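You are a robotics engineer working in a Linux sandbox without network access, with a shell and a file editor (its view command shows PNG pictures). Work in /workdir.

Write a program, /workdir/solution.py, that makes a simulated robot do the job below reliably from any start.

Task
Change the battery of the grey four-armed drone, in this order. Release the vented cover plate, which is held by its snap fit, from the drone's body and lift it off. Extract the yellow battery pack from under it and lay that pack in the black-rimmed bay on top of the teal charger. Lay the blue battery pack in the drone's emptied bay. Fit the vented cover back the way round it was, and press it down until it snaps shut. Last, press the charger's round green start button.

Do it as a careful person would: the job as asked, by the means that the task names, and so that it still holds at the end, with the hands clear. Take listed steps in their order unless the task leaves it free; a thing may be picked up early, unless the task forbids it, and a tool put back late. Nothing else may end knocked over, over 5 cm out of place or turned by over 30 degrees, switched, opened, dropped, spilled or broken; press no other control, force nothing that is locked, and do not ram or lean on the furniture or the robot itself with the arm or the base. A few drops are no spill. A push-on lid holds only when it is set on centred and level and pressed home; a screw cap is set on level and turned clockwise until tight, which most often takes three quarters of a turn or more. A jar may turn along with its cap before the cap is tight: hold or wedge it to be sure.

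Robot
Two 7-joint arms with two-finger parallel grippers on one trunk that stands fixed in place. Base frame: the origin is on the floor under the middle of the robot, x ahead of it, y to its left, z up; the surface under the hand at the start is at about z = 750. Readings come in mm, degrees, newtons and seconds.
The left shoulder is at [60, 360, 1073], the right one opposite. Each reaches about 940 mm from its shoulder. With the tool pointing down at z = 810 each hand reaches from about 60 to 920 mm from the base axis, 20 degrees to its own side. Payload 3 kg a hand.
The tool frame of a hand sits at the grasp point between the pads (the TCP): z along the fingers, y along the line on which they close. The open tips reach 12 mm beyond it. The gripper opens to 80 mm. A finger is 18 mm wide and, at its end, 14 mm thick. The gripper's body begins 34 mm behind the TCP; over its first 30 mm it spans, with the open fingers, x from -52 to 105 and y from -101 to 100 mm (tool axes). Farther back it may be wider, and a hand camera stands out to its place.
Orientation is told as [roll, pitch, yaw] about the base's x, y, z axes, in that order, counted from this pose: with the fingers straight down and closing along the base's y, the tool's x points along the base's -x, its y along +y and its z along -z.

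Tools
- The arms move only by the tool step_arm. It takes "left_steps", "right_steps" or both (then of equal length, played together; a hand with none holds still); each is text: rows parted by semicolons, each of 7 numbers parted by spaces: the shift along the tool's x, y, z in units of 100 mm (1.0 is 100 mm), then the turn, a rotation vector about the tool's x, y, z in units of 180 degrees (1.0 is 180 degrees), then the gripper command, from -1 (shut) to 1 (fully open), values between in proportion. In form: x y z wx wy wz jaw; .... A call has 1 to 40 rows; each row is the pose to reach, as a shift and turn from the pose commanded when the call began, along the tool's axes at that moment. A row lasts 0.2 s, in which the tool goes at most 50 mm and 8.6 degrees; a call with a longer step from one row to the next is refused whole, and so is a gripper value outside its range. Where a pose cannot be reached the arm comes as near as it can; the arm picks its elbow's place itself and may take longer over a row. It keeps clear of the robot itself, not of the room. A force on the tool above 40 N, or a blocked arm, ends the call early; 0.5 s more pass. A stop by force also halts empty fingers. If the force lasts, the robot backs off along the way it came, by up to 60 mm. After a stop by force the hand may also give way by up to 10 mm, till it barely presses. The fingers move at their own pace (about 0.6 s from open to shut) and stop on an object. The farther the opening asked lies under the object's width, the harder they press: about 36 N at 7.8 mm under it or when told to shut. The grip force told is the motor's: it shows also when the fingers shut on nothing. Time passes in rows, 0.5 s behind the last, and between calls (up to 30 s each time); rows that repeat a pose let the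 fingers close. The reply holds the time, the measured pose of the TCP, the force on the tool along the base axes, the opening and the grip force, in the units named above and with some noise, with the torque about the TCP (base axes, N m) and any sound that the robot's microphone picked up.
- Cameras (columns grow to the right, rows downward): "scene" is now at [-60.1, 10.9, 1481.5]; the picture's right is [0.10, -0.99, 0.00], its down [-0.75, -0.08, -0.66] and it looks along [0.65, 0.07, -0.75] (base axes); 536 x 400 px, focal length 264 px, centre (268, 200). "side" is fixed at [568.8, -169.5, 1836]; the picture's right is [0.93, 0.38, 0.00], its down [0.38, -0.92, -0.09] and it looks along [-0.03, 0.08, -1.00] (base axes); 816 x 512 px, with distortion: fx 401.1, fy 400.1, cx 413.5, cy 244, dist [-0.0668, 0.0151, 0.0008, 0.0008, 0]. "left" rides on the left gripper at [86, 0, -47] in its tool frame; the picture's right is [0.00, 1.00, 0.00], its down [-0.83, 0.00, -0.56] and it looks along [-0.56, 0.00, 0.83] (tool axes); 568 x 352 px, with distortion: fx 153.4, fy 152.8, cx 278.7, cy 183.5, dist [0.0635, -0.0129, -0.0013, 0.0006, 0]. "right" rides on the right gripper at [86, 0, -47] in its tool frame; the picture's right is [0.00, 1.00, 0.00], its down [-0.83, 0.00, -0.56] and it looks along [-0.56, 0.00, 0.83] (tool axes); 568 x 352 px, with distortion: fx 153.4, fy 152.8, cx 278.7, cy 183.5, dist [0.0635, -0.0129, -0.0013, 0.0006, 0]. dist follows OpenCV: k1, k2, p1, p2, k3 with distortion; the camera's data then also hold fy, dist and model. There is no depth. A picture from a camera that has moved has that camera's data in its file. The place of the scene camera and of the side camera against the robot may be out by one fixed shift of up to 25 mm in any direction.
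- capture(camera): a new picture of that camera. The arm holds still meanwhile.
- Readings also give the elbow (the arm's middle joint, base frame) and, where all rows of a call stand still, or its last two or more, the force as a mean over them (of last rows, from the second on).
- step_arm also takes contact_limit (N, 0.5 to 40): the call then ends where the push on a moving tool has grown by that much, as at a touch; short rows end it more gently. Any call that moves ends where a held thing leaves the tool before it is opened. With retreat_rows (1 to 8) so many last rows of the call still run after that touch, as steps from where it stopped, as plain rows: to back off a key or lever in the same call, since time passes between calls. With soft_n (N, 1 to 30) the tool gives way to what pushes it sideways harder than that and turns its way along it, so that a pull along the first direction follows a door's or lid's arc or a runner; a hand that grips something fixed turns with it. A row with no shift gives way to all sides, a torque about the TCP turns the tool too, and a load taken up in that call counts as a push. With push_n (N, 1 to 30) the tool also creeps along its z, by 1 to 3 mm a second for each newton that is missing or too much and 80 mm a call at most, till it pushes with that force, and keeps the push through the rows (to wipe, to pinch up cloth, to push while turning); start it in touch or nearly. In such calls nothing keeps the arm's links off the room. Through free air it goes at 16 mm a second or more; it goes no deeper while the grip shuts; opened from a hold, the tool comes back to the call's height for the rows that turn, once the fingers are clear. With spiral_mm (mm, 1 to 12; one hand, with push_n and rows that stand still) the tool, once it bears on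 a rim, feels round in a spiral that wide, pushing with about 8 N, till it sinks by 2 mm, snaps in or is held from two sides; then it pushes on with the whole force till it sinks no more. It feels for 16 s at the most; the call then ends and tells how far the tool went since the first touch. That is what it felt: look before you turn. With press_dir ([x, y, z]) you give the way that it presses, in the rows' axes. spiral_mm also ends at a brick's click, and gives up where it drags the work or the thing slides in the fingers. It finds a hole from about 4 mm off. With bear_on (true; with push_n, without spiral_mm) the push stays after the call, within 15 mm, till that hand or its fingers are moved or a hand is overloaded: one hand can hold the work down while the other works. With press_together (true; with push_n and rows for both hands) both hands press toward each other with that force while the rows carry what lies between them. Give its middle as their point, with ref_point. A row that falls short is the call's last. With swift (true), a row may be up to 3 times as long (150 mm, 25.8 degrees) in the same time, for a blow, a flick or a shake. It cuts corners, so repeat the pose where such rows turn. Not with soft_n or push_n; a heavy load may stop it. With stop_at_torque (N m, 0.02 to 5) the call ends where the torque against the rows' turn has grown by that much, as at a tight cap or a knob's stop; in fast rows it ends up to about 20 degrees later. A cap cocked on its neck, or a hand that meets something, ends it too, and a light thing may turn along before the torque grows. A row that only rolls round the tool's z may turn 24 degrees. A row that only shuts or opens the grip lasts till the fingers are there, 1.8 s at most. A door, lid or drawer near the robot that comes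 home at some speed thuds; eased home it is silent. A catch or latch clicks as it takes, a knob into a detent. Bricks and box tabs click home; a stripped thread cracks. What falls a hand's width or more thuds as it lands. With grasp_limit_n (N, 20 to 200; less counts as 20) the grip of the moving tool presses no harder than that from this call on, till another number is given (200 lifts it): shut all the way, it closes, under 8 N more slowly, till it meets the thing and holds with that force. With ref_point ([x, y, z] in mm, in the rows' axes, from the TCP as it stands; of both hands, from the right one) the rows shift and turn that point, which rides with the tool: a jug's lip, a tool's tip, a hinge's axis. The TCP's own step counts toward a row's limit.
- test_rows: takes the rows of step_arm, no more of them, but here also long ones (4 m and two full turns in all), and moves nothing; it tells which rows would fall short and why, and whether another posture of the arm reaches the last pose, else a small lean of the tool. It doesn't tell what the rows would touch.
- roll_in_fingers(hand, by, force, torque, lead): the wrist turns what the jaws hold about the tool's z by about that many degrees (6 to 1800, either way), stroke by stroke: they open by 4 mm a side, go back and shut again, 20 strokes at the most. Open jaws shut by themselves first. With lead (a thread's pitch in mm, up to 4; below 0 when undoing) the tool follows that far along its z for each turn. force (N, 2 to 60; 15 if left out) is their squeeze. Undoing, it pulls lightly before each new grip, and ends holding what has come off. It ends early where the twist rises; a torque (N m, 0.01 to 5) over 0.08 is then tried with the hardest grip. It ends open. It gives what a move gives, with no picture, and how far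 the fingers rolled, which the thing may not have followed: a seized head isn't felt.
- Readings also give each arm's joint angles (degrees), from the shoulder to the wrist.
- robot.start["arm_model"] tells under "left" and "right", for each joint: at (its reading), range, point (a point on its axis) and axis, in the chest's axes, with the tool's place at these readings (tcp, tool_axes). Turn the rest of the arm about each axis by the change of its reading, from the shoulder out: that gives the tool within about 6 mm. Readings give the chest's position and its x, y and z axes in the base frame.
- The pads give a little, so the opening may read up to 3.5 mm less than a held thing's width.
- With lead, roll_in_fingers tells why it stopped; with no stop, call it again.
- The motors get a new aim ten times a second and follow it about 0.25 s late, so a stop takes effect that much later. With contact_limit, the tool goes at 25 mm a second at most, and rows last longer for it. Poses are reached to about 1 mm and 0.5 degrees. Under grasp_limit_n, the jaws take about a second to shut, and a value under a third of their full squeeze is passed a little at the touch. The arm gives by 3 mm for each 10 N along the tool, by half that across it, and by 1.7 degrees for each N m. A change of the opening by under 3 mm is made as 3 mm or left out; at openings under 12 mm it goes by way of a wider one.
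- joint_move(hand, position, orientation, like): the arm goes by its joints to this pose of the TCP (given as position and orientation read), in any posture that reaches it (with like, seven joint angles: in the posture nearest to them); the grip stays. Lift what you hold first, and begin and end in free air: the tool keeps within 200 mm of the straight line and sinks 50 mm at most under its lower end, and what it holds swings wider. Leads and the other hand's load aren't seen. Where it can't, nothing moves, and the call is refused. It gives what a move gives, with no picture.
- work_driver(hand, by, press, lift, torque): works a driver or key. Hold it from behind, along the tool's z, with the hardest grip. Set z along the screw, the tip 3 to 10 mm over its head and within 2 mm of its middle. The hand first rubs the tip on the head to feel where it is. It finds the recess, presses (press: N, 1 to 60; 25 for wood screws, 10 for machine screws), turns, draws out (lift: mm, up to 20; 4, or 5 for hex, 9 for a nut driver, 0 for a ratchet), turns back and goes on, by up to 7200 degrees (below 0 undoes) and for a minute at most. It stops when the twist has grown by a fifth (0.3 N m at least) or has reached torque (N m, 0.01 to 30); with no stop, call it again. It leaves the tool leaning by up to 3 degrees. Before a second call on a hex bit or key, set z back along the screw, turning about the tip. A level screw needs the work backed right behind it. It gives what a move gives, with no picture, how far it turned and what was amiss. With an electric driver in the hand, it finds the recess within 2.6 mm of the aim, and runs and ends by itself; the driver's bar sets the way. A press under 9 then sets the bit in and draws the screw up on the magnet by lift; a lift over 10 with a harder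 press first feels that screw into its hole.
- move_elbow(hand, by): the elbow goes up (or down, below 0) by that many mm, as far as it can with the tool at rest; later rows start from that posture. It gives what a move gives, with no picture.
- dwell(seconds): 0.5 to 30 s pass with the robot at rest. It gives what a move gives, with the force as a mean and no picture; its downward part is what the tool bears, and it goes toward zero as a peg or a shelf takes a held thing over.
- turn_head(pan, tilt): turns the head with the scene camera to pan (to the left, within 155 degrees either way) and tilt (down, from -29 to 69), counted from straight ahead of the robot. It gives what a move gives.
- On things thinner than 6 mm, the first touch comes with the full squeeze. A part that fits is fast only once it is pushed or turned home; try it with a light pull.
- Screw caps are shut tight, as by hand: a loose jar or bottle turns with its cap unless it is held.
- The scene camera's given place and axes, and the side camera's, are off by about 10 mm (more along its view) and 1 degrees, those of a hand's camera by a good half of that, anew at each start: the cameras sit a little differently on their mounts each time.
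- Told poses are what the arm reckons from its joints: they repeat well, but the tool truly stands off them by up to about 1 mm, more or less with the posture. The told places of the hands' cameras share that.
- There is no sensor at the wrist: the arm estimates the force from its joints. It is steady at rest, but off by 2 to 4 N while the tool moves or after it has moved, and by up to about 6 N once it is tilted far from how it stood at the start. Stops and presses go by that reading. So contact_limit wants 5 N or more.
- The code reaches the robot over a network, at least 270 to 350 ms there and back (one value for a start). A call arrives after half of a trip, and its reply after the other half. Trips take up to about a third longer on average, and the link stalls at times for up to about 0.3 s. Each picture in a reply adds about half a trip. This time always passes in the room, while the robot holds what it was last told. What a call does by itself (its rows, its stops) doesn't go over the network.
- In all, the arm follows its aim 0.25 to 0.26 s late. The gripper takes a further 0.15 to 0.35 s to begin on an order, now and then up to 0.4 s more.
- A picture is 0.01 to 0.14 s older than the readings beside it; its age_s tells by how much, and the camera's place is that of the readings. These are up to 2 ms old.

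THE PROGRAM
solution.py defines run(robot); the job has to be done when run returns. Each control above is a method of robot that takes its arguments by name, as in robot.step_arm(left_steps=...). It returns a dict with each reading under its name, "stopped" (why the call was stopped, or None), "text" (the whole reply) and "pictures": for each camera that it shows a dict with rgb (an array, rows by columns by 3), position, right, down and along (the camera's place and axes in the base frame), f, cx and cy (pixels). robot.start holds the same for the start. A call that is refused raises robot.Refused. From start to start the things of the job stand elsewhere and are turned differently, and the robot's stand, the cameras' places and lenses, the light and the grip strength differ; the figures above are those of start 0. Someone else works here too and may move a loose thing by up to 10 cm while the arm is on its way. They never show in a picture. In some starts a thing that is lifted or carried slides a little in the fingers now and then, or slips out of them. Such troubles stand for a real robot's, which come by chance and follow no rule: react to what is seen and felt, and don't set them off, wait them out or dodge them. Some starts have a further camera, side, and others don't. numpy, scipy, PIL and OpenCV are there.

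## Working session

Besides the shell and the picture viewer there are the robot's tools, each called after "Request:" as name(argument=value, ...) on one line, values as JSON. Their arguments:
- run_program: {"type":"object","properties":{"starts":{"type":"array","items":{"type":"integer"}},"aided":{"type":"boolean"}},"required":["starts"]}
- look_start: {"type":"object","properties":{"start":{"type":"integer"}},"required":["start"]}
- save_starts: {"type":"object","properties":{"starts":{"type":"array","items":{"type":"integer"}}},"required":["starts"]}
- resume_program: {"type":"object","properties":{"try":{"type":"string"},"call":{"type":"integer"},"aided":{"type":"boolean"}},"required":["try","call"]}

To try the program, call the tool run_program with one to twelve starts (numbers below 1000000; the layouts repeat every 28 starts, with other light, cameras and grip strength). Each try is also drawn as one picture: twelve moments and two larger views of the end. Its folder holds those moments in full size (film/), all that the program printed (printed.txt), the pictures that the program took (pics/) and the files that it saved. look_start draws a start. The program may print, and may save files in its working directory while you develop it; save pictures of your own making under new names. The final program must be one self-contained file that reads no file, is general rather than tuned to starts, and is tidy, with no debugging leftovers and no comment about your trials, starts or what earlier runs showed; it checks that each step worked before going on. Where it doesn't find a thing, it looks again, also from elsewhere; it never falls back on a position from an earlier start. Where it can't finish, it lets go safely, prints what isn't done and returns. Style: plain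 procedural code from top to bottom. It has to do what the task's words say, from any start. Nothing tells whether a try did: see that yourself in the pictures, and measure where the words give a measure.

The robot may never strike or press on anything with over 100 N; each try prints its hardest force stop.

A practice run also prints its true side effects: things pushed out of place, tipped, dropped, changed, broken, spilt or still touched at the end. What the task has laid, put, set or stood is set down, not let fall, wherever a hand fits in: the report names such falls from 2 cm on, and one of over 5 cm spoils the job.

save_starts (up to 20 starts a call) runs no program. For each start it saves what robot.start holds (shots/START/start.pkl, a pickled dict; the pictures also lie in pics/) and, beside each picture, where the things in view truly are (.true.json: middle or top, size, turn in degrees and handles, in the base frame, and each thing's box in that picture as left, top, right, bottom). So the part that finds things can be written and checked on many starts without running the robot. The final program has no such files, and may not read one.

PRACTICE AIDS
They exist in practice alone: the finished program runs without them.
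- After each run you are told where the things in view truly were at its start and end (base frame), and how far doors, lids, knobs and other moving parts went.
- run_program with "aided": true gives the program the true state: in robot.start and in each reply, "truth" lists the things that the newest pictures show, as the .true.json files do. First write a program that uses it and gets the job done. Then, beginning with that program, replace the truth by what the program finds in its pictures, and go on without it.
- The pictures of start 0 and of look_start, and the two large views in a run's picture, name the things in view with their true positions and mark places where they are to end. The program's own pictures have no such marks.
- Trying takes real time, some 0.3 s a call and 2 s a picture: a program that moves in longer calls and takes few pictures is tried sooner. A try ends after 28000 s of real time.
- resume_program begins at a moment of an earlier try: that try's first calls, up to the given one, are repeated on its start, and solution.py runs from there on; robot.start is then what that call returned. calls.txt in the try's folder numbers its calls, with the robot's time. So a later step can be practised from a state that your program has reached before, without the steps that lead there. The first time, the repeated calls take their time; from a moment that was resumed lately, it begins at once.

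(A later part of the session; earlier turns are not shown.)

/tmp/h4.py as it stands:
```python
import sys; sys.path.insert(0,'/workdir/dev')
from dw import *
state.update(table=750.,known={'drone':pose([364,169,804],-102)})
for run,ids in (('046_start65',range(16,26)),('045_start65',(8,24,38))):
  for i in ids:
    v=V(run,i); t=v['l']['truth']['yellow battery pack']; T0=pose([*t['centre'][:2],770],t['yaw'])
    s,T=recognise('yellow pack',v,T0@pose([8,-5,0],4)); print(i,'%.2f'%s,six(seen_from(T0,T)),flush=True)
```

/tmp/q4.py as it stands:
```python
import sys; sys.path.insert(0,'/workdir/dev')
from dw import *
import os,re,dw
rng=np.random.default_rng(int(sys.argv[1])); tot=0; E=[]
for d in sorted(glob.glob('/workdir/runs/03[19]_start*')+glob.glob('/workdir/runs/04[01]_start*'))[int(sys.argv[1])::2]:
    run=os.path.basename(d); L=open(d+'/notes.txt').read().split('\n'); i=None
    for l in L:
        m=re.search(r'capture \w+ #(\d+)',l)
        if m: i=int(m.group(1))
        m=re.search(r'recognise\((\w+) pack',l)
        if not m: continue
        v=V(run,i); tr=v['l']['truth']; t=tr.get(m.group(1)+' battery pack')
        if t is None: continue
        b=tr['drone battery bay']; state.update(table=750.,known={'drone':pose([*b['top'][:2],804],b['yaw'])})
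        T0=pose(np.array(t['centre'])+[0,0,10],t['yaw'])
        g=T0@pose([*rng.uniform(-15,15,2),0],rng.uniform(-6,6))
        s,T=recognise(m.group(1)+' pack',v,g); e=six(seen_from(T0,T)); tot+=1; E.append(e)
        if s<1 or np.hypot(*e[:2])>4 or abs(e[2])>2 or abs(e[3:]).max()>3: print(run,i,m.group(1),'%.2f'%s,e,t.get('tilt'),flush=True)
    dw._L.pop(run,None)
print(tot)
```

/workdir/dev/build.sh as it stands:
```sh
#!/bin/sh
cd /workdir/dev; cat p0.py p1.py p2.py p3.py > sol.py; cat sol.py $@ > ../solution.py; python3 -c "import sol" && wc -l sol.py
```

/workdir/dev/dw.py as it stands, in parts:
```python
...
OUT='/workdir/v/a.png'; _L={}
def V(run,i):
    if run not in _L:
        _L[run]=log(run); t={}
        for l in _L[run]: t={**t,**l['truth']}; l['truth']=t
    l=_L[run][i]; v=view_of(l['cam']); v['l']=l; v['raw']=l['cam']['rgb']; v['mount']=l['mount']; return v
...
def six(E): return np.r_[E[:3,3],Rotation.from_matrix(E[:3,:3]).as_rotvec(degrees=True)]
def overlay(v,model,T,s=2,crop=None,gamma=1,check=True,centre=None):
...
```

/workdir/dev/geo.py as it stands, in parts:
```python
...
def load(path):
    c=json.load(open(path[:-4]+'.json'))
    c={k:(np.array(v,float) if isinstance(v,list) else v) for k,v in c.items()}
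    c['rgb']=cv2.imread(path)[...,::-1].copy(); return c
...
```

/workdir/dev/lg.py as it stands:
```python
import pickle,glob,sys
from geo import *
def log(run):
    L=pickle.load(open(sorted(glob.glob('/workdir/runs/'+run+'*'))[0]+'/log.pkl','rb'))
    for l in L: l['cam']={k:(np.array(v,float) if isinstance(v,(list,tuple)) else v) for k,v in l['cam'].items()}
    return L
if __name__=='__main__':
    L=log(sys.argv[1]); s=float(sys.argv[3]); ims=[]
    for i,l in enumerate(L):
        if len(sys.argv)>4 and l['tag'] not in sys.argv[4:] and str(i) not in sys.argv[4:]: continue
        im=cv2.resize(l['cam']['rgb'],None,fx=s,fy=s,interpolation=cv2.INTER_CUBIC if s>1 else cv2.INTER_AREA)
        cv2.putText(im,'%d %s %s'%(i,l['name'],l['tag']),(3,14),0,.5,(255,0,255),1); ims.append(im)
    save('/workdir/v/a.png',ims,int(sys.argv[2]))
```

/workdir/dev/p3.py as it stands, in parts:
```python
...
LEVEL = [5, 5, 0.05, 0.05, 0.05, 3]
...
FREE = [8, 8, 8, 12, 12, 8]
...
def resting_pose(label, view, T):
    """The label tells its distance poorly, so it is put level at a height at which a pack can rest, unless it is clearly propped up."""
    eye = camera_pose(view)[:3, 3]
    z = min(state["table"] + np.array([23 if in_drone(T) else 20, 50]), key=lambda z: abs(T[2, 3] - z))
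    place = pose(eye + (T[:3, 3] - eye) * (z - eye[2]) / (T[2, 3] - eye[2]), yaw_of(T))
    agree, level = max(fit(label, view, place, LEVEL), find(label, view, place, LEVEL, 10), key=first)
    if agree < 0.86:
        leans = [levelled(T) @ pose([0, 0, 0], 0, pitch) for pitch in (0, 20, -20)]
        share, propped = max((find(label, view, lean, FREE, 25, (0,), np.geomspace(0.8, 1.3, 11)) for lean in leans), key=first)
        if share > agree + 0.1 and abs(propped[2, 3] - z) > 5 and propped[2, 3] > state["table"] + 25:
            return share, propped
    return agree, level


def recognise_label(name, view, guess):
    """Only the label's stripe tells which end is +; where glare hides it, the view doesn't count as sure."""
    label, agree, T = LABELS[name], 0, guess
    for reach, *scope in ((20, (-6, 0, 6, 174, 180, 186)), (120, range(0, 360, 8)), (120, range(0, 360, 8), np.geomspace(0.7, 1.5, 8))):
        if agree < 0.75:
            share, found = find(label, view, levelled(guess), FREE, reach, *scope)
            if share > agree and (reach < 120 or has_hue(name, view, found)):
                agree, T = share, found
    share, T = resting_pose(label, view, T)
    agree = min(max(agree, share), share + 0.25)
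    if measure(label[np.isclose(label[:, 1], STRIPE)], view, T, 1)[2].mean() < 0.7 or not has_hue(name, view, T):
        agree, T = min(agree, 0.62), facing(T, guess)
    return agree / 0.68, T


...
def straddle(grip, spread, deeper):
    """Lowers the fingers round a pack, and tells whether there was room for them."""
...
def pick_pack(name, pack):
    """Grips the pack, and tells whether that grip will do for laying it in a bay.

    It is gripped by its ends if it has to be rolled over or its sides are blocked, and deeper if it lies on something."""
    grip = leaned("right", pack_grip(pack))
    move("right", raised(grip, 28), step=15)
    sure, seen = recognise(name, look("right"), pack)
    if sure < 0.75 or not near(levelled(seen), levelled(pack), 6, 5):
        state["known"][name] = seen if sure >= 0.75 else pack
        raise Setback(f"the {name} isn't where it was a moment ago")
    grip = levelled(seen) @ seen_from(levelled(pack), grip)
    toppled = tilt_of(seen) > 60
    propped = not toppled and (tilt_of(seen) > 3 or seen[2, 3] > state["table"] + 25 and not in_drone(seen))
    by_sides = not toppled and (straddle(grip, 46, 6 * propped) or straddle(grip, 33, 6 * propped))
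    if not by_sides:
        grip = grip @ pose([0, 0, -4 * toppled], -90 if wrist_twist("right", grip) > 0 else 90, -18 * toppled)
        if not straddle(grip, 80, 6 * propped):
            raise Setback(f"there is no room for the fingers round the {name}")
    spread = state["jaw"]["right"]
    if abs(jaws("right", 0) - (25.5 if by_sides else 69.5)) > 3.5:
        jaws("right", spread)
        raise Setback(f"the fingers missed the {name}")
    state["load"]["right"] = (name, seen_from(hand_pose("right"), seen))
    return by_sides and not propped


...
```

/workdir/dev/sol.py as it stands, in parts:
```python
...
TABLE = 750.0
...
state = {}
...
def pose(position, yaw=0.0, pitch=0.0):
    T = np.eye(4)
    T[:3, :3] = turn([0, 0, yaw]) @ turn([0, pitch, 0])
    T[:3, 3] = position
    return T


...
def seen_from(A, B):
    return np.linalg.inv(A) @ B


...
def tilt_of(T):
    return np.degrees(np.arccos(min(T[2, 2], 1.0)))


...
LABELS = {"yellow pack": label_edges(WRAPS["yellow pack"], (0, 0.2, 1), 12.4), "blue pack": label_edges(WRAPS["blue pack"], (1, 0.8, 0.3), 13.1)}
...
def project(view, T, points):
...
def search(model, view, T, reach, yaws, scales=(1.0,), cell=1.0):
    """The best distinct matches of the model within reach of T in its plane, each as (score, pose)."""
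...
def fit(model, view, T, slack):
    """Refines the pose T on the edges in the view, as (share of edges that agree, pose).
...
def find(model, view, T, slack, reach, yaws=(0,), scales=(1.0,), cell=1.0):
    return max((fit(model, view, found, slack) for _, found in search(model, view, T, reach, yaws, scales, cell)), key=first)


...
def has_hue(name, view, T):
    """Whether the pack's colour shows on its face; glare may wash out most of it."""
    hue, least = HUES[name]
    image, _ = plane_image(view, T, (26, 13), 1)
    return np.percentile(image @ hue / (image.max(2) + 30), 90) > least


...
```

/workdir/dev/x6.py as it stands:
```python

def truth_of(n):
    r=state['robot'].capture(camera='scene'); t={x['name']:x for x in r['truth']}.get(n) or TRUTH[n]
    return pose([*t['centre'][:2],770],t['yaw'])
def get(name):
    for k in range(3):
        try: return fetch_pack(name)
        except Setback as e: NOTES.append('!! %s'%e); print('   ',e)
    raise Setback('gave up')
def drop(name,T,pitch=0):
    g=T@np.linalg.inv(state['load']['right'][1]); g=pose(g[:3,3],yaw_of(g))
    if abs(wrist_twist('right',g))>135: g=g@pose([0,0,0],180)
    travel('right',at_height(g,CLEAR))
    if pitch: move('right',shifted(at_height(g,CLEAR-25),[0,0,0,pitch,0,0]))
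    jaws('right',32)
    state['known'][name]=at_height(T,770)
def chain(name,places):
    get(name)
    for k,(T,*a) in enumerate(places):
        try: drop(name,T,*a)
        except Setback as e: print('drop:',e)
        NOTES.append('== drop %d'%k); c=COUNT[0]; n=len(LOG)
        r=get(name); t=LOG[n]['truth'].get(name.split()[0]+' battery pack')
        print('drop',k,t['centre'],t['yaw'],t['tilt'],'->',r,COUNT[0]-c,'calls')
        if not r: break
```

```bash
cd /workdir; cat > /tmp/h5.py <<'E'
import sys; sys.path.insert(0,'/workdir/dev')
from dw import *
v=V('031_start29',12); tr=v['l']['truth']; t=tr['yellow battery pack']; b=tr['drone battery bay']; state.update(table=750.,known={'drone':pose([*b['top'][:2],804],b['yaw'])})
T0=pose(np.array(t['centre'])+[0,0,10],t['yaw']); L=LABELS['yellow pack']; rng=np.random.default_rng(0)
for k in range(8):
    g=T0@pose([*rng.uniform(-15,15,2),0],rng.uniform(-6,6))
    a,T=find(L,v,g,FREE,20,(-6,0,6,174,180,186)); s,R=resting_pose(L,v,T); print('%.2f'%a,six(seen_from(T0,T)),'%.2f'%s,six(seen_from(T0,R)))
print(fit(L,v,T0,LEVEL)[0],six(seen_from(T0,fit(L,v,T0,LEVEL)[1])))
cv2.imwrite(OUT,np.hstack([overlay(v,L,X,s=5,crop=(400,450),centre=project(v,T0,np.zeros((1,3)))[0]) for X in (fit(L,v,T0,LEVEL)[1],fit(L,v,T0@pose([-7.9,-1,0]),LEVEL)[1])])[...,::-1])
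E
python3 /tmp/h5.py; python3 dev/c.py 031 29 'right #11' 8
```

```text
0.92 [ 2.93 -0.62  3.82  0.03 -2.67  0.34] 0.71 [-7.87 -0.99  0.   -0.   -0.    0.53]
0.92 [ 2.92 -0.62  3.81  0.04 -2.68  0.34] 0.71 [-7.87 -0.99  0.   -0.   -0.    0.53]
0.92 [ 2.92 -0.62  3.81  0.03 -2.67  0.34] 0.71 [-7.87 -0.99  0.   -0.   -0.    0.52]
0.92 [ 2.93 -0.62  3.82  0.04 -2.68  0.33] 0.71 [-7.87 -0.99  0.   -0.   -0.    0.53]
0.92 [ 2.94 -0.62  3.83  0.04 -2.68  0.35] 0.71 [-7.87 -0.99  0.   -0.   -0.    0.54]
0.92 [ 2.92 -0.62  3.81  0.03 -2.67  0.33] 0.71 [-7.87 -0.99  0.   -0.   -0.    0.52]
0.92 [ 2.93 -0.62  3.82  0.03 -2.68  0.34] 0.71 [-7.87 -0.99  0.   -0.   -0.    0.53]
0.92 [ 2.93 -0.62  3.82  0.02 -2.67  0.34] 0.71 [-7.88 -0.99  0.   -0.   -0.    0.53]
0.6935483870967742 [-0.29 -0.91  0.    0.   -0.01  0.39]
59 right #11 y[414,170,790] -90 t0 b[413,-232,760] -125 t0 d[414,170,753] -102 t v[433,395,803] -90 t0
 (yellow pack) -> 1.28 [412.9 169.7 800.7 0. -0. -89.6] 0.4s
61 R 413 170 841.5|-0 -0 91  o45.9  
62 right #12
 (yellow pack) -> 1.35 [413.2 169.7 800.7 -0. -0. -89.6] 0.3s
63 R 413 170 829.6|-0 -0 90  o45.9  
64 right #13
 (yellow pack) -> 1.35 [413. 169.9 800.7 -0. -0. -89.7] 0.2s
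```

View /workdir/v/a.png

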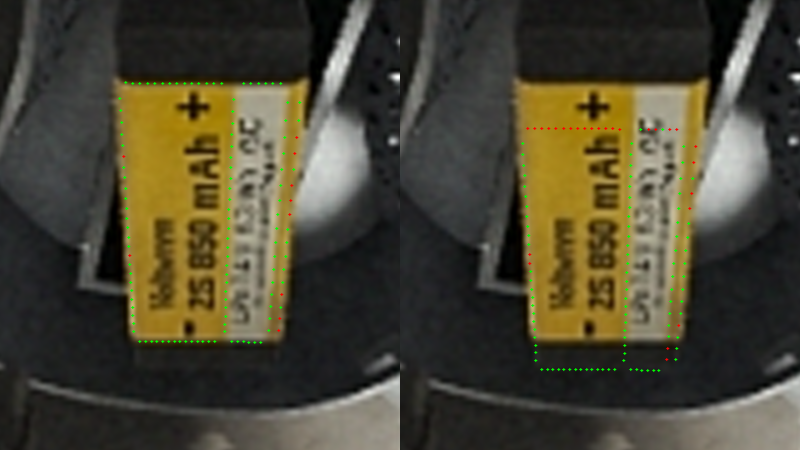

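```bash
cd /workdir; python3 - <<'E'
s=open('dev/p3.py').read()
s=s.replace('''max(fit(label, view, place, LEVEL), find(label, view, place, LEVEL, 10), key=first)''','''fit(label, view, place, LEVEL) if tilt_of(T) < 10 else find(label, view, place, LEVEL, 10)''')
s=s.replace('''    agree = min(max(agree, share), share + 0.25)
''','''    agree = max(agree, share)
''')
open('dev/p3.py','w').write(s)
E
dev/build.sh
export OMP_NUM_THREADS=1; (python3 /tmp/h4.py | cut -c1-40 | tr '\n' ' '; python3 /tmp/q4.py 1 > /tmp/q1.txt 2>&1) & python3 /tmp/q4.py 0 > /tmp/q0.txt 2>&1 ; wait; echo; cat /tmp/q0.txt /tmp/q1.txt | grep -v '039_start46.* 0.91'
cat > dev/x7.py <<'E'
def experiment():
    blue=truth_of('blue battery pack')
    state["known"].setdefault("yellow pack", state["known"]["drone"] @ pose([0, 0, -4]))
    try: chain('yellow pack',[(blue@pose([0,0,0],80),),(blue@pose([5,22,0],70),),(blue@pose([0,15,0],10),),(blue@pose([0,-16,0],-10),),(blue@pose([0,0,0],0),),(blue@pose([-10,-12,0],40),),(blue@pose([-40,0,0],90),)])
    except Setback as e: print(e)
E
python3 dev/res.py 041_start65 55 x6.py x7.py
```

```text
1140 sol.py
16 1.27 [ 4.2   1.16 10.18  2.64 15.37 - 17 1.46 [ 6.03  0.94 12.1   0.86 16.26 - 18 1.33 [ 5.49  1.26 12.24  0.81 14.48 - 19 1.36 [ 5.66  1.35 11.56 -0.71 17.1  - 20 1.35 [ 5.27  1.14 12.55  0.11 13.34 - 21 1.46 [ 6.18  0.97 12.   -1.01 16.41   22 1.42 [ 6.24  1.13 12.56 -1.13 15.62 - 23 1.41 [ 6.04  1.08 11.37 -0.12 17.73 - 24 1.36 [ 6.66  1.07 13.56 -0.35 14.3  - 25 1.41 [ 5.76  1.13 11.21  0.02 17.77 - 8 1.18 [ 1.48 -0.18  6.   90.   -0.04 -0 24 1.18 [ 2.14  1.55  6.   90.   -0.37 - 38 1.14 [ 2.26  1.5   6.   90.   -0.   - 
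031_start28 19 blue 0.91 [ 0.41 -1.36 -0.   -0.    0.   -0.01] 0
031_start30 19 blue 0.91 [ 0.16  0.21 -0.    0.    0.   -1.04] 0
039_start28 18 blue 0.91 [ 0.6  -2.18 -0.    0.    0.   -0.79] 0
040_start46 21 blue 0.91 [-1.5   0.16 -0.    0.    0.    0.32] 0
041_start67 20 blue 0.91 [-0.49 -1.56 -0.   -0.   -0.   -1.2 ] 0
041_start67 23 blue 0.91 [-0.93 -0.94 -0.   -0.   -0.   -0.77] 0
222
039_start41 18 blue 0.91 [-0.94 -0.09 -0.   -0.    0.   -0.48] 0
040_start58 19 blue 0.91 [-0.75 -0.56 -0.   -0.    0.   -1.17] 0
203
1140 sol.py
[0, 3, 31, 55, 70, 83, 94, 104, 115, 126, 137]
```

Request:
resume_program(try="runs/041_start65", call=55, aided=true)

```text
start 65: the program ran to its end; ended at 1503 s after 435 calls; force stops 0; side effects: pack is still touched; picture: runs/047_start65/film.png
truly, at the start (base frame, mm): drone frame middle [365.0, 187.0, 780.0], turned -90.0 degrees; yellow battery pack middle [365.0, 169.0, 790.0], turned -90.0 degrees; charger bay top [812.0, -344.0, 780.0], turned -90.0 degrees; blue battery pack middle [466.0, -80.0, 760.0], turned 8.0 degrees; drone battery bay top [365.0, 169.0, 753.0], turned -102.0 degrees; charger start button middle [746.0, -420.0, 782.0], slid to -0.0 (shut 0.0, open 2.0); vented cover middle [369.0, 170.0, 796.0], turned -90.0 degrees; space key middle [565.0, 167.0, 755.0], slid to -0.0 (shut 0.0, open 1.0); left alt key middle [562.0, 236.0, 755.0], slid to -0.0 (shut 0.0, open 1.0); letter v key middle [582.0, 196.0, 756.0], slid to -0.0 (shut 0.0, open 1.0); letter c key middle [581.0, 214.0, 756.0], slid to -0.0 (shut 0.0, open 1.0); letter b key middle [582.0, 177.0, 756.0], slid to -0.0 (shut 0.0, open 1.0); function key middle [561.0, 262.0, 755.0], slid to -0.0 (shut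 0.0, open 1.0); letter x key middle [580.0, 233.0, 756.0], slid to -0.0 (shut 0.0, open 1.0); letter n key middle [583.0, 159.0, 756.0], slid to -0.0 (shut 0.0, open 1.0); letter z key middle [580.0, 251.0, 756.0], slid to -0.0 (shut 0.0, open 1.0)
truly, at the end (base frame, mm): drone frame middle [363.0, 187.0, 780.0], turned -90.0 degrees; yellow battery pack middle [424.0, -312.0, 821.0], turned -1.0 degrees; charger bay top [812.0, -344.0, 780.0], turned -90.0 degrees; blue battery pack middle [466.0, -80.0, 760.0], turned 8.0 degrees; drone battery bay top [363.0, 169.0, 753.0], turned -102.0 degrees; charger start button middle [746.0, -420.0, 782.0], slid to -0.0 (shut 0.0, open 2.0); vented cover middle [383.0, 399.0, 758.0], turned -90.0 degrees; brushless motor middle [498.0, -332.0, 762.0], turned -70.0 degrees; brushless motor middle [512.0, -381.0, 762.0], turned -25.0 degrees; spare drone shell middle [422.0, 490.0, 765.0], turned -90.0 degrees; red printed clip middle [430.0, 485.0, 763.0], turned -90.0 degrees; brushless motor middle [549.0, -334.0, 762.0], turned 60.0 degrees; grey printed clip middle [414.0, 503.0, 762.0], turned -90.0 degrees; printed socket block middle [398.0, 515.0, 767.0], turned -90.0 degrees; plastic spatula middle [278.0, 522.0, 761.0], turned 91.0 degrees; nylon belt pouch middle [526.0, 435.0, 766.0], turned -56.0 degrees
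truly, parts that move: charger start button slides from 0 (shut) to 2 (open) mm: -0 at the start, -0 to -0 on the way, -0 at the end; space key slides from 0 (shut) to 1 (open) mm: -0 at the start, -0 to -0 on the way, -0 at the end; left alt key slides from 0 (shut) to 1 (open) mm: -0 at the start, -0 to -0 on the way, -0 at the end; letter v key slides from 0 (shut) to 1 (open) mm: -0 at the start, -0 to -0 on the way, -0 at the end; letter c key slides from 0 (shut) to 1 (open) mm: -0 at the start, -0 to -0 on the way, -0 at the end; letter b key slides from 0 (shut) to 1 (open) mm: -0 at the start, -0 to -0 on the way, -0 at the end; function key slides from 0 (shut) to 1 (open) mm: -0 at the start, -0 to -0 on the way, -0 at the end; letter x key slides from 0 (shut) to 1 (open) mm: -0 at the start, -0 to -0 on the way, -0 at the end
drop 0 [466.0, -107.0, 774.0] -83.0 26 -> True 31 calls
    the yellow pack slipped out of the fingers
    the yellow pack slipped out of the fingers
drop 1 [519.0, -40.0, 763.0] -55.0 90 -> True 115 calls
    the yellow pack slipped out of the fingers
drop 2 [440.0, -23.0, 760.0] 4.0 180 -> True 71 calls
drop 3 [460.0, -138.0, 760.0] 6.0 180 -> True 56 calls
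drop 4 [468.0, -79.0, 780.0] 9.0 0 -> True 28 calls
drop 5 [482.0, -129.0, 763.0] -163.0 90 -> True 39 calls
drop 6 [395.0, -90.0, 760.0] -81.0 180 -> True 59 calls
```

```bash
cd /workdir; grep -c . runs/047_start65/notes.txt; grep '^!!' runs/047_start65/notes.txt
cat > dev/x7.py <<'E'
def experiment():
    D=state['known']['drone']
    state["known"].setdefault("yellow pack", state["known"]["drone"] @ pose([0, 0, -4]))
    try: chain('yellow pack',[(D@pose([0,0,0],12),),(D@pose([25,5,0],12),),(D@pose([50,10,0],12),),(D@pose([75,15,0],12),),(D@pose([100,20,0],12),)])
    except Setback as e: print(e)
E
python3 dev/res.py 041_start65 55 x6.py x7.py
```

```text
461
!! the yellow pack slipped out of the fingers
!! the yellow pack slipped out of the fingers
!! the yellow pack slipped out of the fingers
1140 sol.py
[0, 3, 31, 55, 70, 83, 94, 104, 115, 126, 137]
```

Request:
resume_program(try="runs/041_start65", call=55, aided=true)

```text
start 65: the program ran to its end; ended at 386 s after 110 calls; force stops 0; side effects: yellow battery pack was let fall 3 cm into its place; picture: runs/048_start65/film.png
truly, at the start (base frame, mm): drone frame middle [365.0, 187.0, 780.0], turned -90.0 degrees; yellow battery pack middle [365.0, 169.0, 790.0], turned -90.0 degrees; charger bay top [812.0, -344.0, 780.0], turned -90.0 degrees; blue battery pack middle [466.0, -80.0, 760.0], turned 8.0 degrees; drone battery bay top [365.0, 169.0, 753.0], turned -102.0 degrees; charger start button middle [746.0, -420.0, 782.0], slid to -0.0 (shut 0.0, open 2.0); vented cover middle [369.0, 170.0, 796.0], turned -90.0 degrees; space key middle [565.0, 167.0, 755.0], slid to -0.0 (shut 0.0, open 1.0); left alt key middle [562.0, 236.0, 755.0], slid to -0.0 (shut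 0.0, open 1.0); letter v key middle [582.0, 196.0, 756.0], slid to -0.0 (shut 0.0, open 1.0); letter c key middle [581.0, 214.0, 756.0], slid to -0.0 (shut 0.0, open 1.0); letter b key middle [582.0, 177.0, 756.0], slid to -0.0 (shut 0.0, open 1.0); function key middle [561.0, 262.0, 755.0], slid to -0.0 (shut 0.0, open 1.0); letter x key middle [580.0, 233.0, 756.0], slid to -0.0 (shut 0.0, open 1.0); letter n key middle [583.0, 159.0, 756.0], slid to -0.0 (shut 0.0, open 1.0); letter z key middle [580.0, 251.0, 756.0], slid to -0.0 (shut 0.0, open 1.0)
truly, at the end (base frame, mm): drone frame middle [363.0, 187.0, 780.0], turned -90.0 degrees; yellow battery pack middle [363.0, 164.0, 776.0], turned -102.0 degrees; charger bay top [812.0, -344.0, 780.0], turned -90.0 degrees; blue battery pack middle [466.0, -80.0, 760.0], turned 8.0 degrees; drone battery bay top [363.0, 169.0, 753.0], turned -102.0 degrees; charger start button middle [746.0, -420.0, 782.0], slid to -0.0 (shut 0.0, open 2.0); vented cover middle [384.0, 395.0, 758.0], turned -81.0 degrees; spare drone shell middle [422.0, 489.0, 765.0], turned -90.0 degrees; red printed clip middle [430.0, 485.0, 763.0], turned -90.0 degrees; grey printed clip middle [414.0, 503.0, 762.0], turned -90.0 degrees; printed socket block middle [398.0, 515.0, 767.0], turned -90.0 degrees; plastic spatula middle [278.0, 522.0, 761.0], turned 91.0 degrees; nylon belt pouch middle [526.0, 435.0, 766.0], turned -56.0 degrees; small screwdriver middle [366.0, 526.0, 754.0], turned -103.0 degrees; pouch flap middle [568.0, 372.0, 769.0], turned to -0.0 degrees (shut 93.0, open 0.0); jumper wire bag middle [517.0, 503.0, 751.0], turned -90.0 degrees
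truly, parts that move: charger start button slides from 0 (shut) to 2 (open) mm: -0 at the start, -0 to -0 on the way, -0 at the end; space key slides from 0 (shut) to 1 (open) mm: -0 at the start, -0 to -0 on the way, -0 at the end; left alt key slides from 0 (shut) to 1 (open) mm: -0 at the start, -0 to -0 on the way, -0 at the end; letter v key slides from 0 (shut) to 1 (open) mm: -0 at the start, -0 to -0 on the way, -0 at the end; letter c key slides from 0 (shut) to 1 (open) mm: -0 at the start, -0 to -0 on the way, -0 at the end; letter b key slides from 0 (shut) to 1 (open) mm: -0 at the start, -0 to -0 on the way, -0 at the end; function key slides from 0 (shut) to 1 (open) mm: -0 at the start, -0 to -0 on the way, -0 at the end; letter x key slides from 0 (shut) to 1 (open) mm: -0 at the start, -0 to -0 on the way, -0 at the end
drop 0 [362.0, 170.0, 790.0] -95.0 0 -> True 13 calls
    there is no room for the fingers round the yellow pack
    there is no room for the fingers round the yellow pack
    there is no room for the fingers round the yellow pack
gave up
```

```bash
cd /workdir; python3 dev/c.py 048 65 '== drop 1' 42 | cut -c1-130; python3 - <<'E'
import pickle,cv2,numpy as np
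L=pickle.load(open('runs/048_start65/log.pkl','rb'))
print(L[-1]['truth']['yellow battery pack'])
L2=pickle.load(open('runs/043_start65/log.pkl','rb'))
ims=[l['cam']['rgb'][20:300,134:434] for l in L[-2:]+[L2[13]]]
cv2.imwrite('v/a.png',cv2.resize((255*(np.hstack(ims)/255.)**0.7).astype(np.uint8),None,fx=1.6,fy=1.6,interpolation=cv2.INTER_CUBIC)[...,::-1])
E
```

```text
== drop 1
88 R 364 143 831.7|0 0 90  o46.5  
90 right #6 y[361,160,778] -102 t27 b[466,-80,760] 8 t0 d[363,169,753] -102 t v[384,395,758] -81 t0
 (yellow pack) -> 0.77 [356.4 178. 772.7 -0. 0. -12.1] 15.9s
91 test right : row 8, 9, 10, 11 (row 8: the arm would meet the other arm; short by 3.0 mm and 3.0 degrees; no clear posture reach
93 R 364 143 857.3|0 0 90  o46.5  
94 REFUSED joint_move it found no way there; nothing moved
95 REFUSED joint_move it found no way there; nothing moved
96 scene #7
 spot(yellow pack) -> None 2.2s
98 R 440 -260 939.7|0 18 -0  o46.5  
99 right #8
 spot(yellow pack) -> None 2.2s
100 scene #9
 spot(yellow pack) -> [368. 164. 770. 0. 0. -80.] 1.9s
102 R 368 164 832.1|0 0 100  o46.5  
103 right #10
 (yellow pack) -> 0.68 [359. 155.2 793.5 -18.5 -19.4 -84.2] 16.1s
105 R 408 191 841.6|0 0 100  o46.5  
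106 right #11
 (yellow pack) -> 1.29 [ 362.5 164.4 784. -1. -26.4 -101.6] 15.0s
108 R 411 175 841.8|0 -0 78  o46.5  
109 right #12
 (yellow pack) -> 1.28 [ 363.5 163.3 786.3 -0.8 -26.9 -101.4] 15.1s
110 R 364 163 816.1|-0 -0 79  o46.5  
111 right #13
 (yellow pack) -> 1.46 [ 363.7 163.9 785.3 -0.4 -26.7 -101.9] 13.3s
112 R 364 164 808.3|-0 0 78  o46.5  
113 R 363 164 808.4|0 -0 78  o46.5  
114 R 364 164 799.2|0 -0 78  o46.5  force on the tool changed b
115 R 363 164 814.6|0 -0 78  o46.5  
116 R 363 164 814.5|0 -0 78  o33.3  
117 R 364 164 808.8|0 -0 78  o33.3  
118 R 363 164 807.8|0 -0 78  o33.3  
119 R 364 164 799.2|-0 -0 78  o33.3  force on the tool changed b
120 R 364 163 814.1|0 -0 78  o33.3  
121 R 364 163 814.0|0 -0 78  o79.8  
122 R 365 165 809.2|0 0 168  o79.8  
123 R 363 163 808.8|0 0 168  o79.8  
124 R 363 164 792.6|0 0 168  o79.8  force on the tool changed b
125 R 364 164 814.4|0 -0 168  o79.8  
!! there is no room for the fingers round the yellow pack
{'name': 'yellow battery pack', 'centre': [363.0, 164.0, 776.0], 'size': [70.0, 26.0, 20.0], 'yaw': -102.0, 'tilt': 24, 'foot_top_z': [753.0, 800.0]}
```

View /workdir/v/a.png

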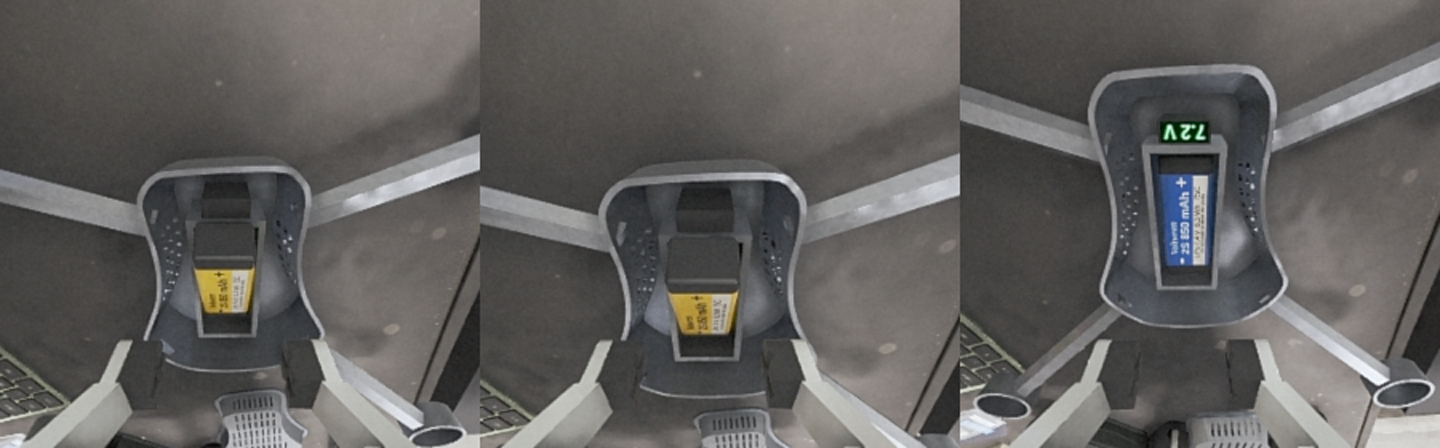

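```bash
cd /workdir; python3 - <<'E'
s=open('dev/p3.py').read()
s=s.replace('''    by_sides = not toppled and (straddle(grip, 46, 6 * propped) or straddle(grip, 33, 6 * propped))
''','''    crest = pose(seen[:3, 0] * np.clip(65 * seen[2, 0], -25, 25)) @ grip
    by_sides = not toppled and (straddle(crest, 46, 6 * propped) or straddle(crest, 32, 6 * propped))
''')
s=s.replace('''    It is gripped by its ends if it has to be rolled over or its sides are blocked, and deeper if it lies on something."""''','''    One that is propped up is gripped deep and toward its higher end; a toppled or hemmed-in one by its two ends."""''')
open('dev/p3.py','w').write(s)
E
grep -n '^==\|^!!' runs/041_start66/notes.txt runs/041_start64/notes.txt
cat > dev/x7.py <<'E'
def experiment():
    D=state['known']['drone']
    try: chain('blue pack',[(D@pose([110,15,0],20),),(D@pose([80,10,0],20),),(D@pose([62,8,0],10),),(D@pose([45,5,0],10),),(D@pose([25,3,0],5),),(D@pose([-20,0,0],0),)])
    except Setback as e: print(e)
E
```

```text
runs/041_start66/notes.txt:1:== find the charger @0
runs/041_start66/notes.txt:5:== find the drone @3
runs/041_start66/notes.txt:27:== release the cover and lift it off @31
runs/041_start66/notes.txt:55:== lay the yellow pack in the charger @59
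runs/041_start66/notes.txt:91:== lay the blue pack in the drone @91
runs/041_start66/notes.txt:127:== snap the cover back on @121
runs/041_start66/notes.txt:152:== press the start button @146
runs/041_start66/notes.txt:170:== draw the hand back @164
runs/041_start64/notes.txt:1:== find the charger @0
runs/041_start64/notes.txt:5:== find the drone @3
runs/041_start64/notes.txt:27:== release the cover and lift it off @31
runs/041_start64/notes.txt:61:== lay the yellow pack in the charger @65
runs/041_start64/notes.txt:96:== lay the blue pack in the drone @96
runs/041_start64/notes.txt:129:== snap the cover back on @123
runs/041_start64/notes.txt:153:== press the start button @147
runs/041_start64/notes.txt:173:== draw the hand back @167
```

```bash
cd /workdir; python3 dev/res.py 041_start66 91 x6.py x7.py
```

```text
1141 sol.py
[0, 3, 31, 59, 91, 121, 146, 164]
```

Request:
resume_program(try="runs/041_start66", call=91, aided=true)

```text
start 66: the program ran to its end; ended at 682 s after 192 calls; force stops 1, the hardest at 46 N; side effects: drone frame/cap is still touched; blue battery pack was let fall 4 cm into its place; picture: runs/049_start66/film.png
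truly, at the start (base frame, mm): drone frame middle [365.0, 187.0, 780.0], turned -90.0 degrees; yellow battery pack middle [365.0, 169.0, 790.0], turned -90.0 degrees; charger bay top [812.0, -344.0, 780.0], turned -90.0 degrees; blue battery pack middle [473.0, -262.0, 760.0], turned 144.0 degrees; drone battery bay top [365.0, 169.0, 753.0], turned -102.0 degrees; charger start button middle [746.0, -420.0, 782.0], slid to -0.0 (shut 0.0, open 2.0); brushless motor middle [512.0, -381.0, 762.0], turned -25.0 degrees; alcohol spray trigger middle [754.0, -515.0, 930.0], turned to -0.0 degrees (shut 0.0, open 20.0); brushless motor middle [549.0, -334.0, 762.0], turned 60.0 degrees; brushless motor middle [531.0, -426.0, 762.0], turned -170.0 degrees; brushless motor middle [498.0, -332.0, 762.0], turned -70.0 degrees; steel parts dish middle [638.0, -400.0, 771.0], turned -90.0 degrees; orange propeller middle [505.0, -475.0, 753.0], turned -62.0 degrees; desktop computer middle [823.0, 88.0, 1091.0], turned -88.0 degrees; usb stick middle [593.0, -505.0, 754.0], turned -75.0 degrees; pen pot middle [670.0, -522.0, 799.0], turned -90.0 degrees
truly, at the end (base frame, mm): drone frame middle [364.0, 188.0, 780.0], turned -90.0 degrees; yellow battery pack middle [811.0, -345.0, 790.0], turned -90.0 degrees; charger bay top [812.0, -344.0, 780.0], turned -90.0 degrees; blue battery pack middle [365.0, 178.0, 777.0], turned 78.0 degrees; drone battery bay top [364.0, 170.0, 753.0], turned -102.0 degrees; charger start button middle [746.0, -420.0, 782.0], slid to -0.0 (shut 0.0, open 2.0); vented cover middle [385.0, 394.0, 804.0], turned -91.0 degrees; spare drone shell middle [421.0, 490.0, 765.0], turned -90.0 degrees; red printed clip middle [430.0, 485.0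, 763.0], turned -90.0 degrees; grey printed clip middle [414.0, 503.0, 762.0], turned -90.0 degrees; printed socket block middle [398.0, 515.0, 767.0], turned -90.0 degrees; plastic spatula middle [278.0, 522.0, 761.0], turned 91.0 degrees; nylon belt pouch middle [526.0, 436.0, 766.0], turned -56.0 degrees; small screwdriver middle [365.0, 526.0, 754.0], turned -103.0 degrees; pouch flap middle [568.0, 372.0, 769.0], turned to -0.0 degrees (shut 93.0, open 0.0); jumper wire bag middle [517.0, 503.0, 751.0], turned -90.0 degrees
truly, parts that move: charger start button slides from 0 (shut) to 2 (open) mm: -0 at the start, -0 to -0 on the way, -0 at the end; alcohol spray trigger turns from 0 (shut) to 20 (open) degrees: -0 at the start, -0 to -0 on the way, -0 at the end; pouch flap turns from 93 (shut) to 0 (open) degrees: -0 at the start, -0 to -0 on the way, -0 at the end; space key slides from 0 (shut) to 1 (open) mm: -0 at the start, -0 to -0 on the way, -0 at the end; right alt key slides from 0 (shut) to 1 (open) mm: -0 at the start, -0 to -0 on the way, -0 at the end; left alt key slides from 0 (shut) to 1 (open) mm: -0 at the start, -0 to -0 on the way, -0 at the end; letter n key slides from 0 (shut) to 1 (open) mm: -0 at the start, -0 to -0 on the way, -0 at the end; letter b key slides from 0 (shut) to 1 (open) mm: -0 at the start, -0 to -0 on the way, -0 at the end
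drop 0 [355.0, 60.0, 760.0] -83.0 0 -> True 10 calls
    the blue pack isn't where it was a moment ago
drop 1 [370.0, 85.0, 782.0] -113.0 43 -> True 45 calls
drop 2 [354.0, 90.0, 783.0] -95.0 49 -> True 35 calls
    the blue pack is nowhere to be seen
    the blue pack is nowhere to be seen
    the blue pack is nowhere to be seen
gave up
```

```bash
cd /workdir; python3 dev/c.py 049 66 '== drop 1' 46 | cut -c1-110; python3 dev/c.py 049 66 '== drop 3' 36 | cut -c1-130; python3 - <<'E'
import pickle,cv2,numpy as np,re
L=pickle.load(open('runs/049_start66/log.pkl','rb'))
N=open('runs/049_start66/notes.txt').read()
ids=[int(re.search(r'capture right #(\d+)',N[N.index('== drop %d'%k):]).group(1)) for k in (1,2,3)]
print(ids,L[-1]['truth']['blue battery pack'])
ims=[L[i]['cam']['rgb'][20:300,134:434] for i in ids]
cv2.imwrite('v/a.png',cv2.resize((255*(np.hstack(ims)/255.)**0.7).astype(np.uint8),None,fx=1.6,fy=1.6,interpolation=cv2.INTER_CUBIC)[...,::-1])
E
```

```text
== drop 1
123 R 356 89 832.7|0 0 97  o45.6  
125 right #6 y[811,-345,790] -90 t0 b[370,85,782] -113 t43 d[364,169,753] -102 t v[384,394,804] -91 t0
 (blue pack) -> 1.14 [ 368.3 79.9 788.6 -7.5 32.7 -111.8] 14.4s
127 R 369 81 832.1|-0 0 70  o45.6  
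128 right #7
 (blue pack) -> 1.25 [ 368.7 79.7 788.4 -11.4 36. -113.2] 12.6s
129 R 368 80 816.9|-0 0 70  o45.6  
130 right #8
 (blue pack) -> 1.22 [ 367.9 77.6 777.9 6.9 25.4 -112.8] 15.3s
!! the blue pack isn't where it was a moment ago
131 R 368 79 817.2|-0 0 70  o45.6  
132 R 368 79 831.9|-0 0 70  o45.6  
134 R 368 78 832.5|0 -0 66  o45.6  
135 right #9
 (blue pack) -> 1.26 [ 369.2 78. 789.6 -15. 37.8 -113.5] 14.6s
137 R 369 77 832.1|-0 -0 72  o45.6  
138 right #10
 (blue pack) -> 1.22 [ 368.8 78.2 789.4 -16.3 36.5 -113.5] 1.6s
139 R 369 78 818.2|0 0 72  o45.6  
140 right #11
 (blue pack) -> 1.13 [ 367.8 75.5 786.8 -4.4 4.3 -110.1] 4.0s
141 R 369 80 810.5|0 -0 70  o45.6  
142 R 369 80 810.7|-0 -0 70  o45.6  
143 R 370 80 781.8|0 0 70  o45.6  
144 R 369 80 781.9|0 0 70  o25.7  
145 R 370 80 847.4|0 0 70  o25.7  
146 scene #12 b[371,85,848] -109 t45
 spot(blue pack) -> [ 616. -528. 770. 0. 0. -70.] 1.8s
148 R 411 -81 845.7|-0 -0 90 F-1,0,-4 o25.7  
149 R 412 -81 800.5|-0 0 89  o25.7  
150 R 412 -82 780.6|-0 0 89  o25.7  force on the tool changed b
151 R 412 -82 780.5|-0 0 89  o46.8  
152 R 412 -82 803.5|-0 0 89  o46.8  
153 R 412 -82 803.3|-0 0 89  o46.8  
154 R 412 -82 831.7|-0 0 89  o46.8  
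156 R 412 -85 832.7|-0 0 89  o46.8  
157 right #13 b[413,-60,760] -90 t0
 (blue pack) -> 1.29 [411.9 -60.5 770.3 -0. -0. -91.2] 0.3s
159 R 411 -60 831.9|-0 0 89  o46.8  
160 right #14 v[384,395,804] -91 t0
 (blue pack) -> 1.36 [411.7 -60.5 770.3 -0. -0. -91.1] 0.3s
161 R 412 -60 799.1|0 -0 89  o46.8  
162 right #15 v[384,394,804] -91 t0
 (blue pack) -> 1.46 [411.6 -60. 770.3 -0. -0. -91.4] 0.2s
163 R 412 -61 793.5|0 0 89  o46.8  
== drop 3
209 R 359 124 833.2|-0 0 87  o46.5  
211 right #23 y[811,-345,790] -90 t0 b[365,178,777] 78 t154 d[364,170,753] -102 t v[384,394,804] -91 t0
 (blue pack) -> 0.59 [347.8 154.5 770.3 -0. -0. -94.9] 15.2s
213 R 405 142 841.4|0 0 87  o46.5  
214 right #24
 (blue pack) -> 0.75 [ 365.9 128.2 770.3 0. -0. -101.3] 17.0s
216 R 312 106 831.7|0 -0 87  o46.5  
217 right #25
 (blue pack) -> 0.72 [ 367.7 145.7 770.3 0. 0. -102.9] 15.6s
218 scene #26
 spot(blue pack) -> [ 616. -528. 770. 0. 0. -70.] 1.9s
220 R 619 -526 832.7|-0 -0 110  o46.2  
221 right #27 v[385,394,804] -91 t0
 (blue pack) -> 0.88 [ 604.8 -513.7 770.3 -0. 0. 106.5] 15.3s
222 test right : row 25 (row 25: joint 7 at its end (1 is at the shoulder); short by 0.0 mm and 51.0 degrees; another posture of t
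224 R 618 -526 857.0|-0 0 110  o46.5  
225 R joint 605 -507 840.5|2 0 78  o46.5  stopped (right hand): the f
227 R 440 -259 940.5|-0 18 -0  o46.5  
228 right #28 v[384,395,804] -91 t0
 spot(blue pack) -> None 2.0s
229 scene #29 v[384,394,804] -91 t0
 spot(blue pack) -> None 1.8s
231 R 470 -500 940.4|0 -5 10  o46.5  
232 right #30
 spot(blue pack) -> None 1.7s
233 scene #31 v[384,395,804] -91 t0
 spot(blue pack) -> None 1.9s
235 R 441 19 937.9|-0 18 40  o46.5  
236 right #32 v[384,394,804] -91 t0
 spot(blue pack) -> None 2.0s
237 scene #33
 spot(blue pack) -> None 1.9s
!! the blue pack is nowhere to be seen
238 R 441 19 937.9|-0 18 40  o46.5  
240 R 358 125 831.3|0 0 88  o46.5  
[6, 16, 23] {'name': 'blue battery pack', 'centre': [365.0, 178.0, 777.0], 'size': [70.0, 26.0, 20.0], 'yaw': 78.0, 'tilt': 154, 'foot_top_z': [753.0, 801.0]}
```

View /workdir/v/a.png

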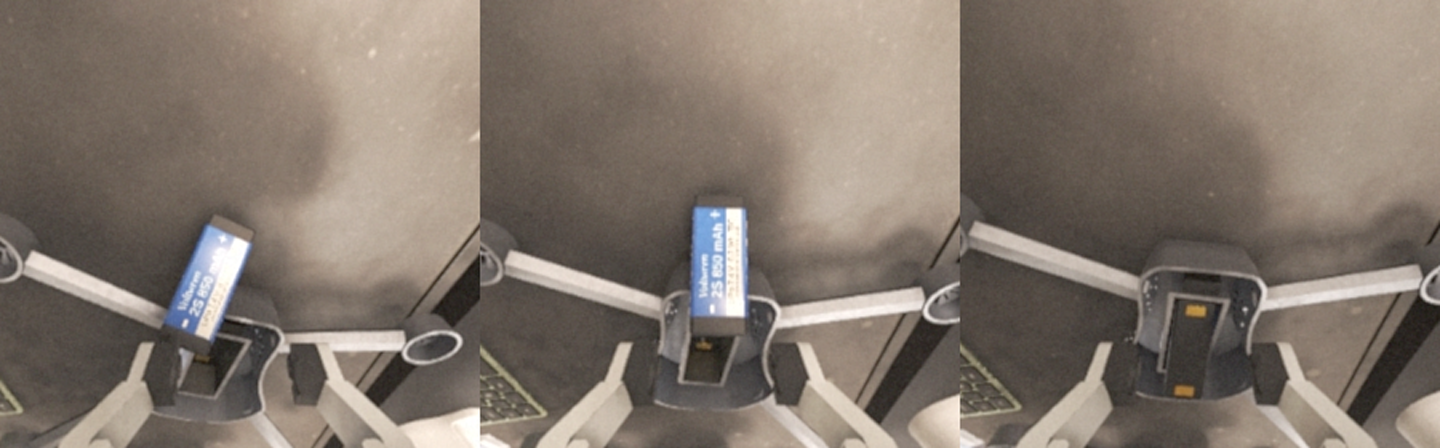

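```bash
cd /workdir; cat > /tmp/h6.py <<'E'
import sys; sys.path.insert(0,'/workdir/dev')
from dw import *
import os,re,dw
v=V('049_start66',26)
for s,T in search(LABELS['blue pack'], v, pose([400, -100, TABLE + 20]), (250, 430), range(0, 360, 10), cell=2): print('%.2f'%s,T[:2,3],has_hue('blue pack',v,T))
cv2.imwrite(OUT,np.hstack([overlay(v,LABELS['blue pack'],pose([616,-528,770],-70),s=6,crop=(500,400),check=False),overlay(V('049_start66',27),None,None,s=1.14)[:400]])[...,::-1])
S=[]
for d in sorted(glob.glob('/workdir/runs/04[01]_start*')):
    run=os.path.basename(d); N=open(d+'/notes.txt').read()
    for m in re.finditer(r'capture scene #(\d+).*\n +spot\(blue',N):
        v=V(run,int(m.group(1))); t=v['l']['truth'].get('blue battery pack')
        r=search(LABELS['blue pack'], v, pose([400, -100, TABLE + 20]), (250, 430), range(0, 360, 10), cell=2)
        print(run[4:],' | '.join('%.2f %s %s'%(s,'T' if np.hypot(*(T[:2,3]-t['centre'][:2]))<45 else T[:2,3].round(),'h' if has_hue('blue pack',v,T) else '') for s,T in r))
    dw._L.pop(run,None)
E
python3 /tmp/h6.py
```

```text
0.52 [ 616. -528.] True
0.48 [ 604. -530.] True
0.46 [464. 218.] False
start46 0.77 T h | 0.56 [600. -50.]  | 0.54 [600. -64.] 
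start48 0.77 T h | 0.57 [630. 198.]  | 0.56 [632. 134.] 
start49 0.75 T h | 0.54 [626. 202.]  | 0.53 [628. 166.] 
start50 0.76 T h | 0.53 [646. -78.]  | 0.53 [646. -40.] 
start51 0.73 T h | 0.58 [444. 130.]  | 0.53 [ 634. -168.] 
start52 0.75 T h | 0.55 [390. 222.]  | 0.55 T h
start53 0.76 T h | 0.66 T h | 0.55 [400. 162.] 
start54 0.75 T h | 0.57 [444. 160.] h | 0.55 [634. -74.] 
start55 0.73 T h | 0.53 [578. -52.]  | 0.53 [614. -88.] 
start56 0.75 T h | 0.54 [622. -74.]  | 0.52 [428. 160.] 
start57 0.75 T h | 0.65 T h | 0.54 [442. 152.] 
start58 0.74 T h | 0.56 [ 606. -118.]  | 0.53 [ 606. -122.] 
start59 0.76 T h | 0.56 [382. 156.]  | 0.54 [626. 252.] 
start60 0.76 T h | 0.56 [ 636. -108.]  | 0.54 [ 586. -100.] 
start61 0.73 T h | 0.57 [608. -70.]  | 0.57 [606. -74.] 
start62 0.78 T h | 0.58 [350. 166.] h | 0.54 [640. 172.] 
start63 0.77 T h | 0.54 [392. 160.]  | 0.53 [584. -72.] 
start64 0.75 T h | 0.54 [442. 188.]  | 0.53 [410. 196.] h
start66 0.73 T h | 0.55 [614. -80.]  | 0.54 [614. -78.] 
start67 0.79 T h | 0.56 [610. -44.]  | 0.55 [610. -46.] 
start68 0.75 T h | 0.64 T h | 0.59 [430. 162.] 
start69 0.76 T h | 0.60 [ 594. -124.]  | 0.56 [394. 114.] 
start70 0.77 T h | 0.58 T h | 0.56 [ 604. -116.] 
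```

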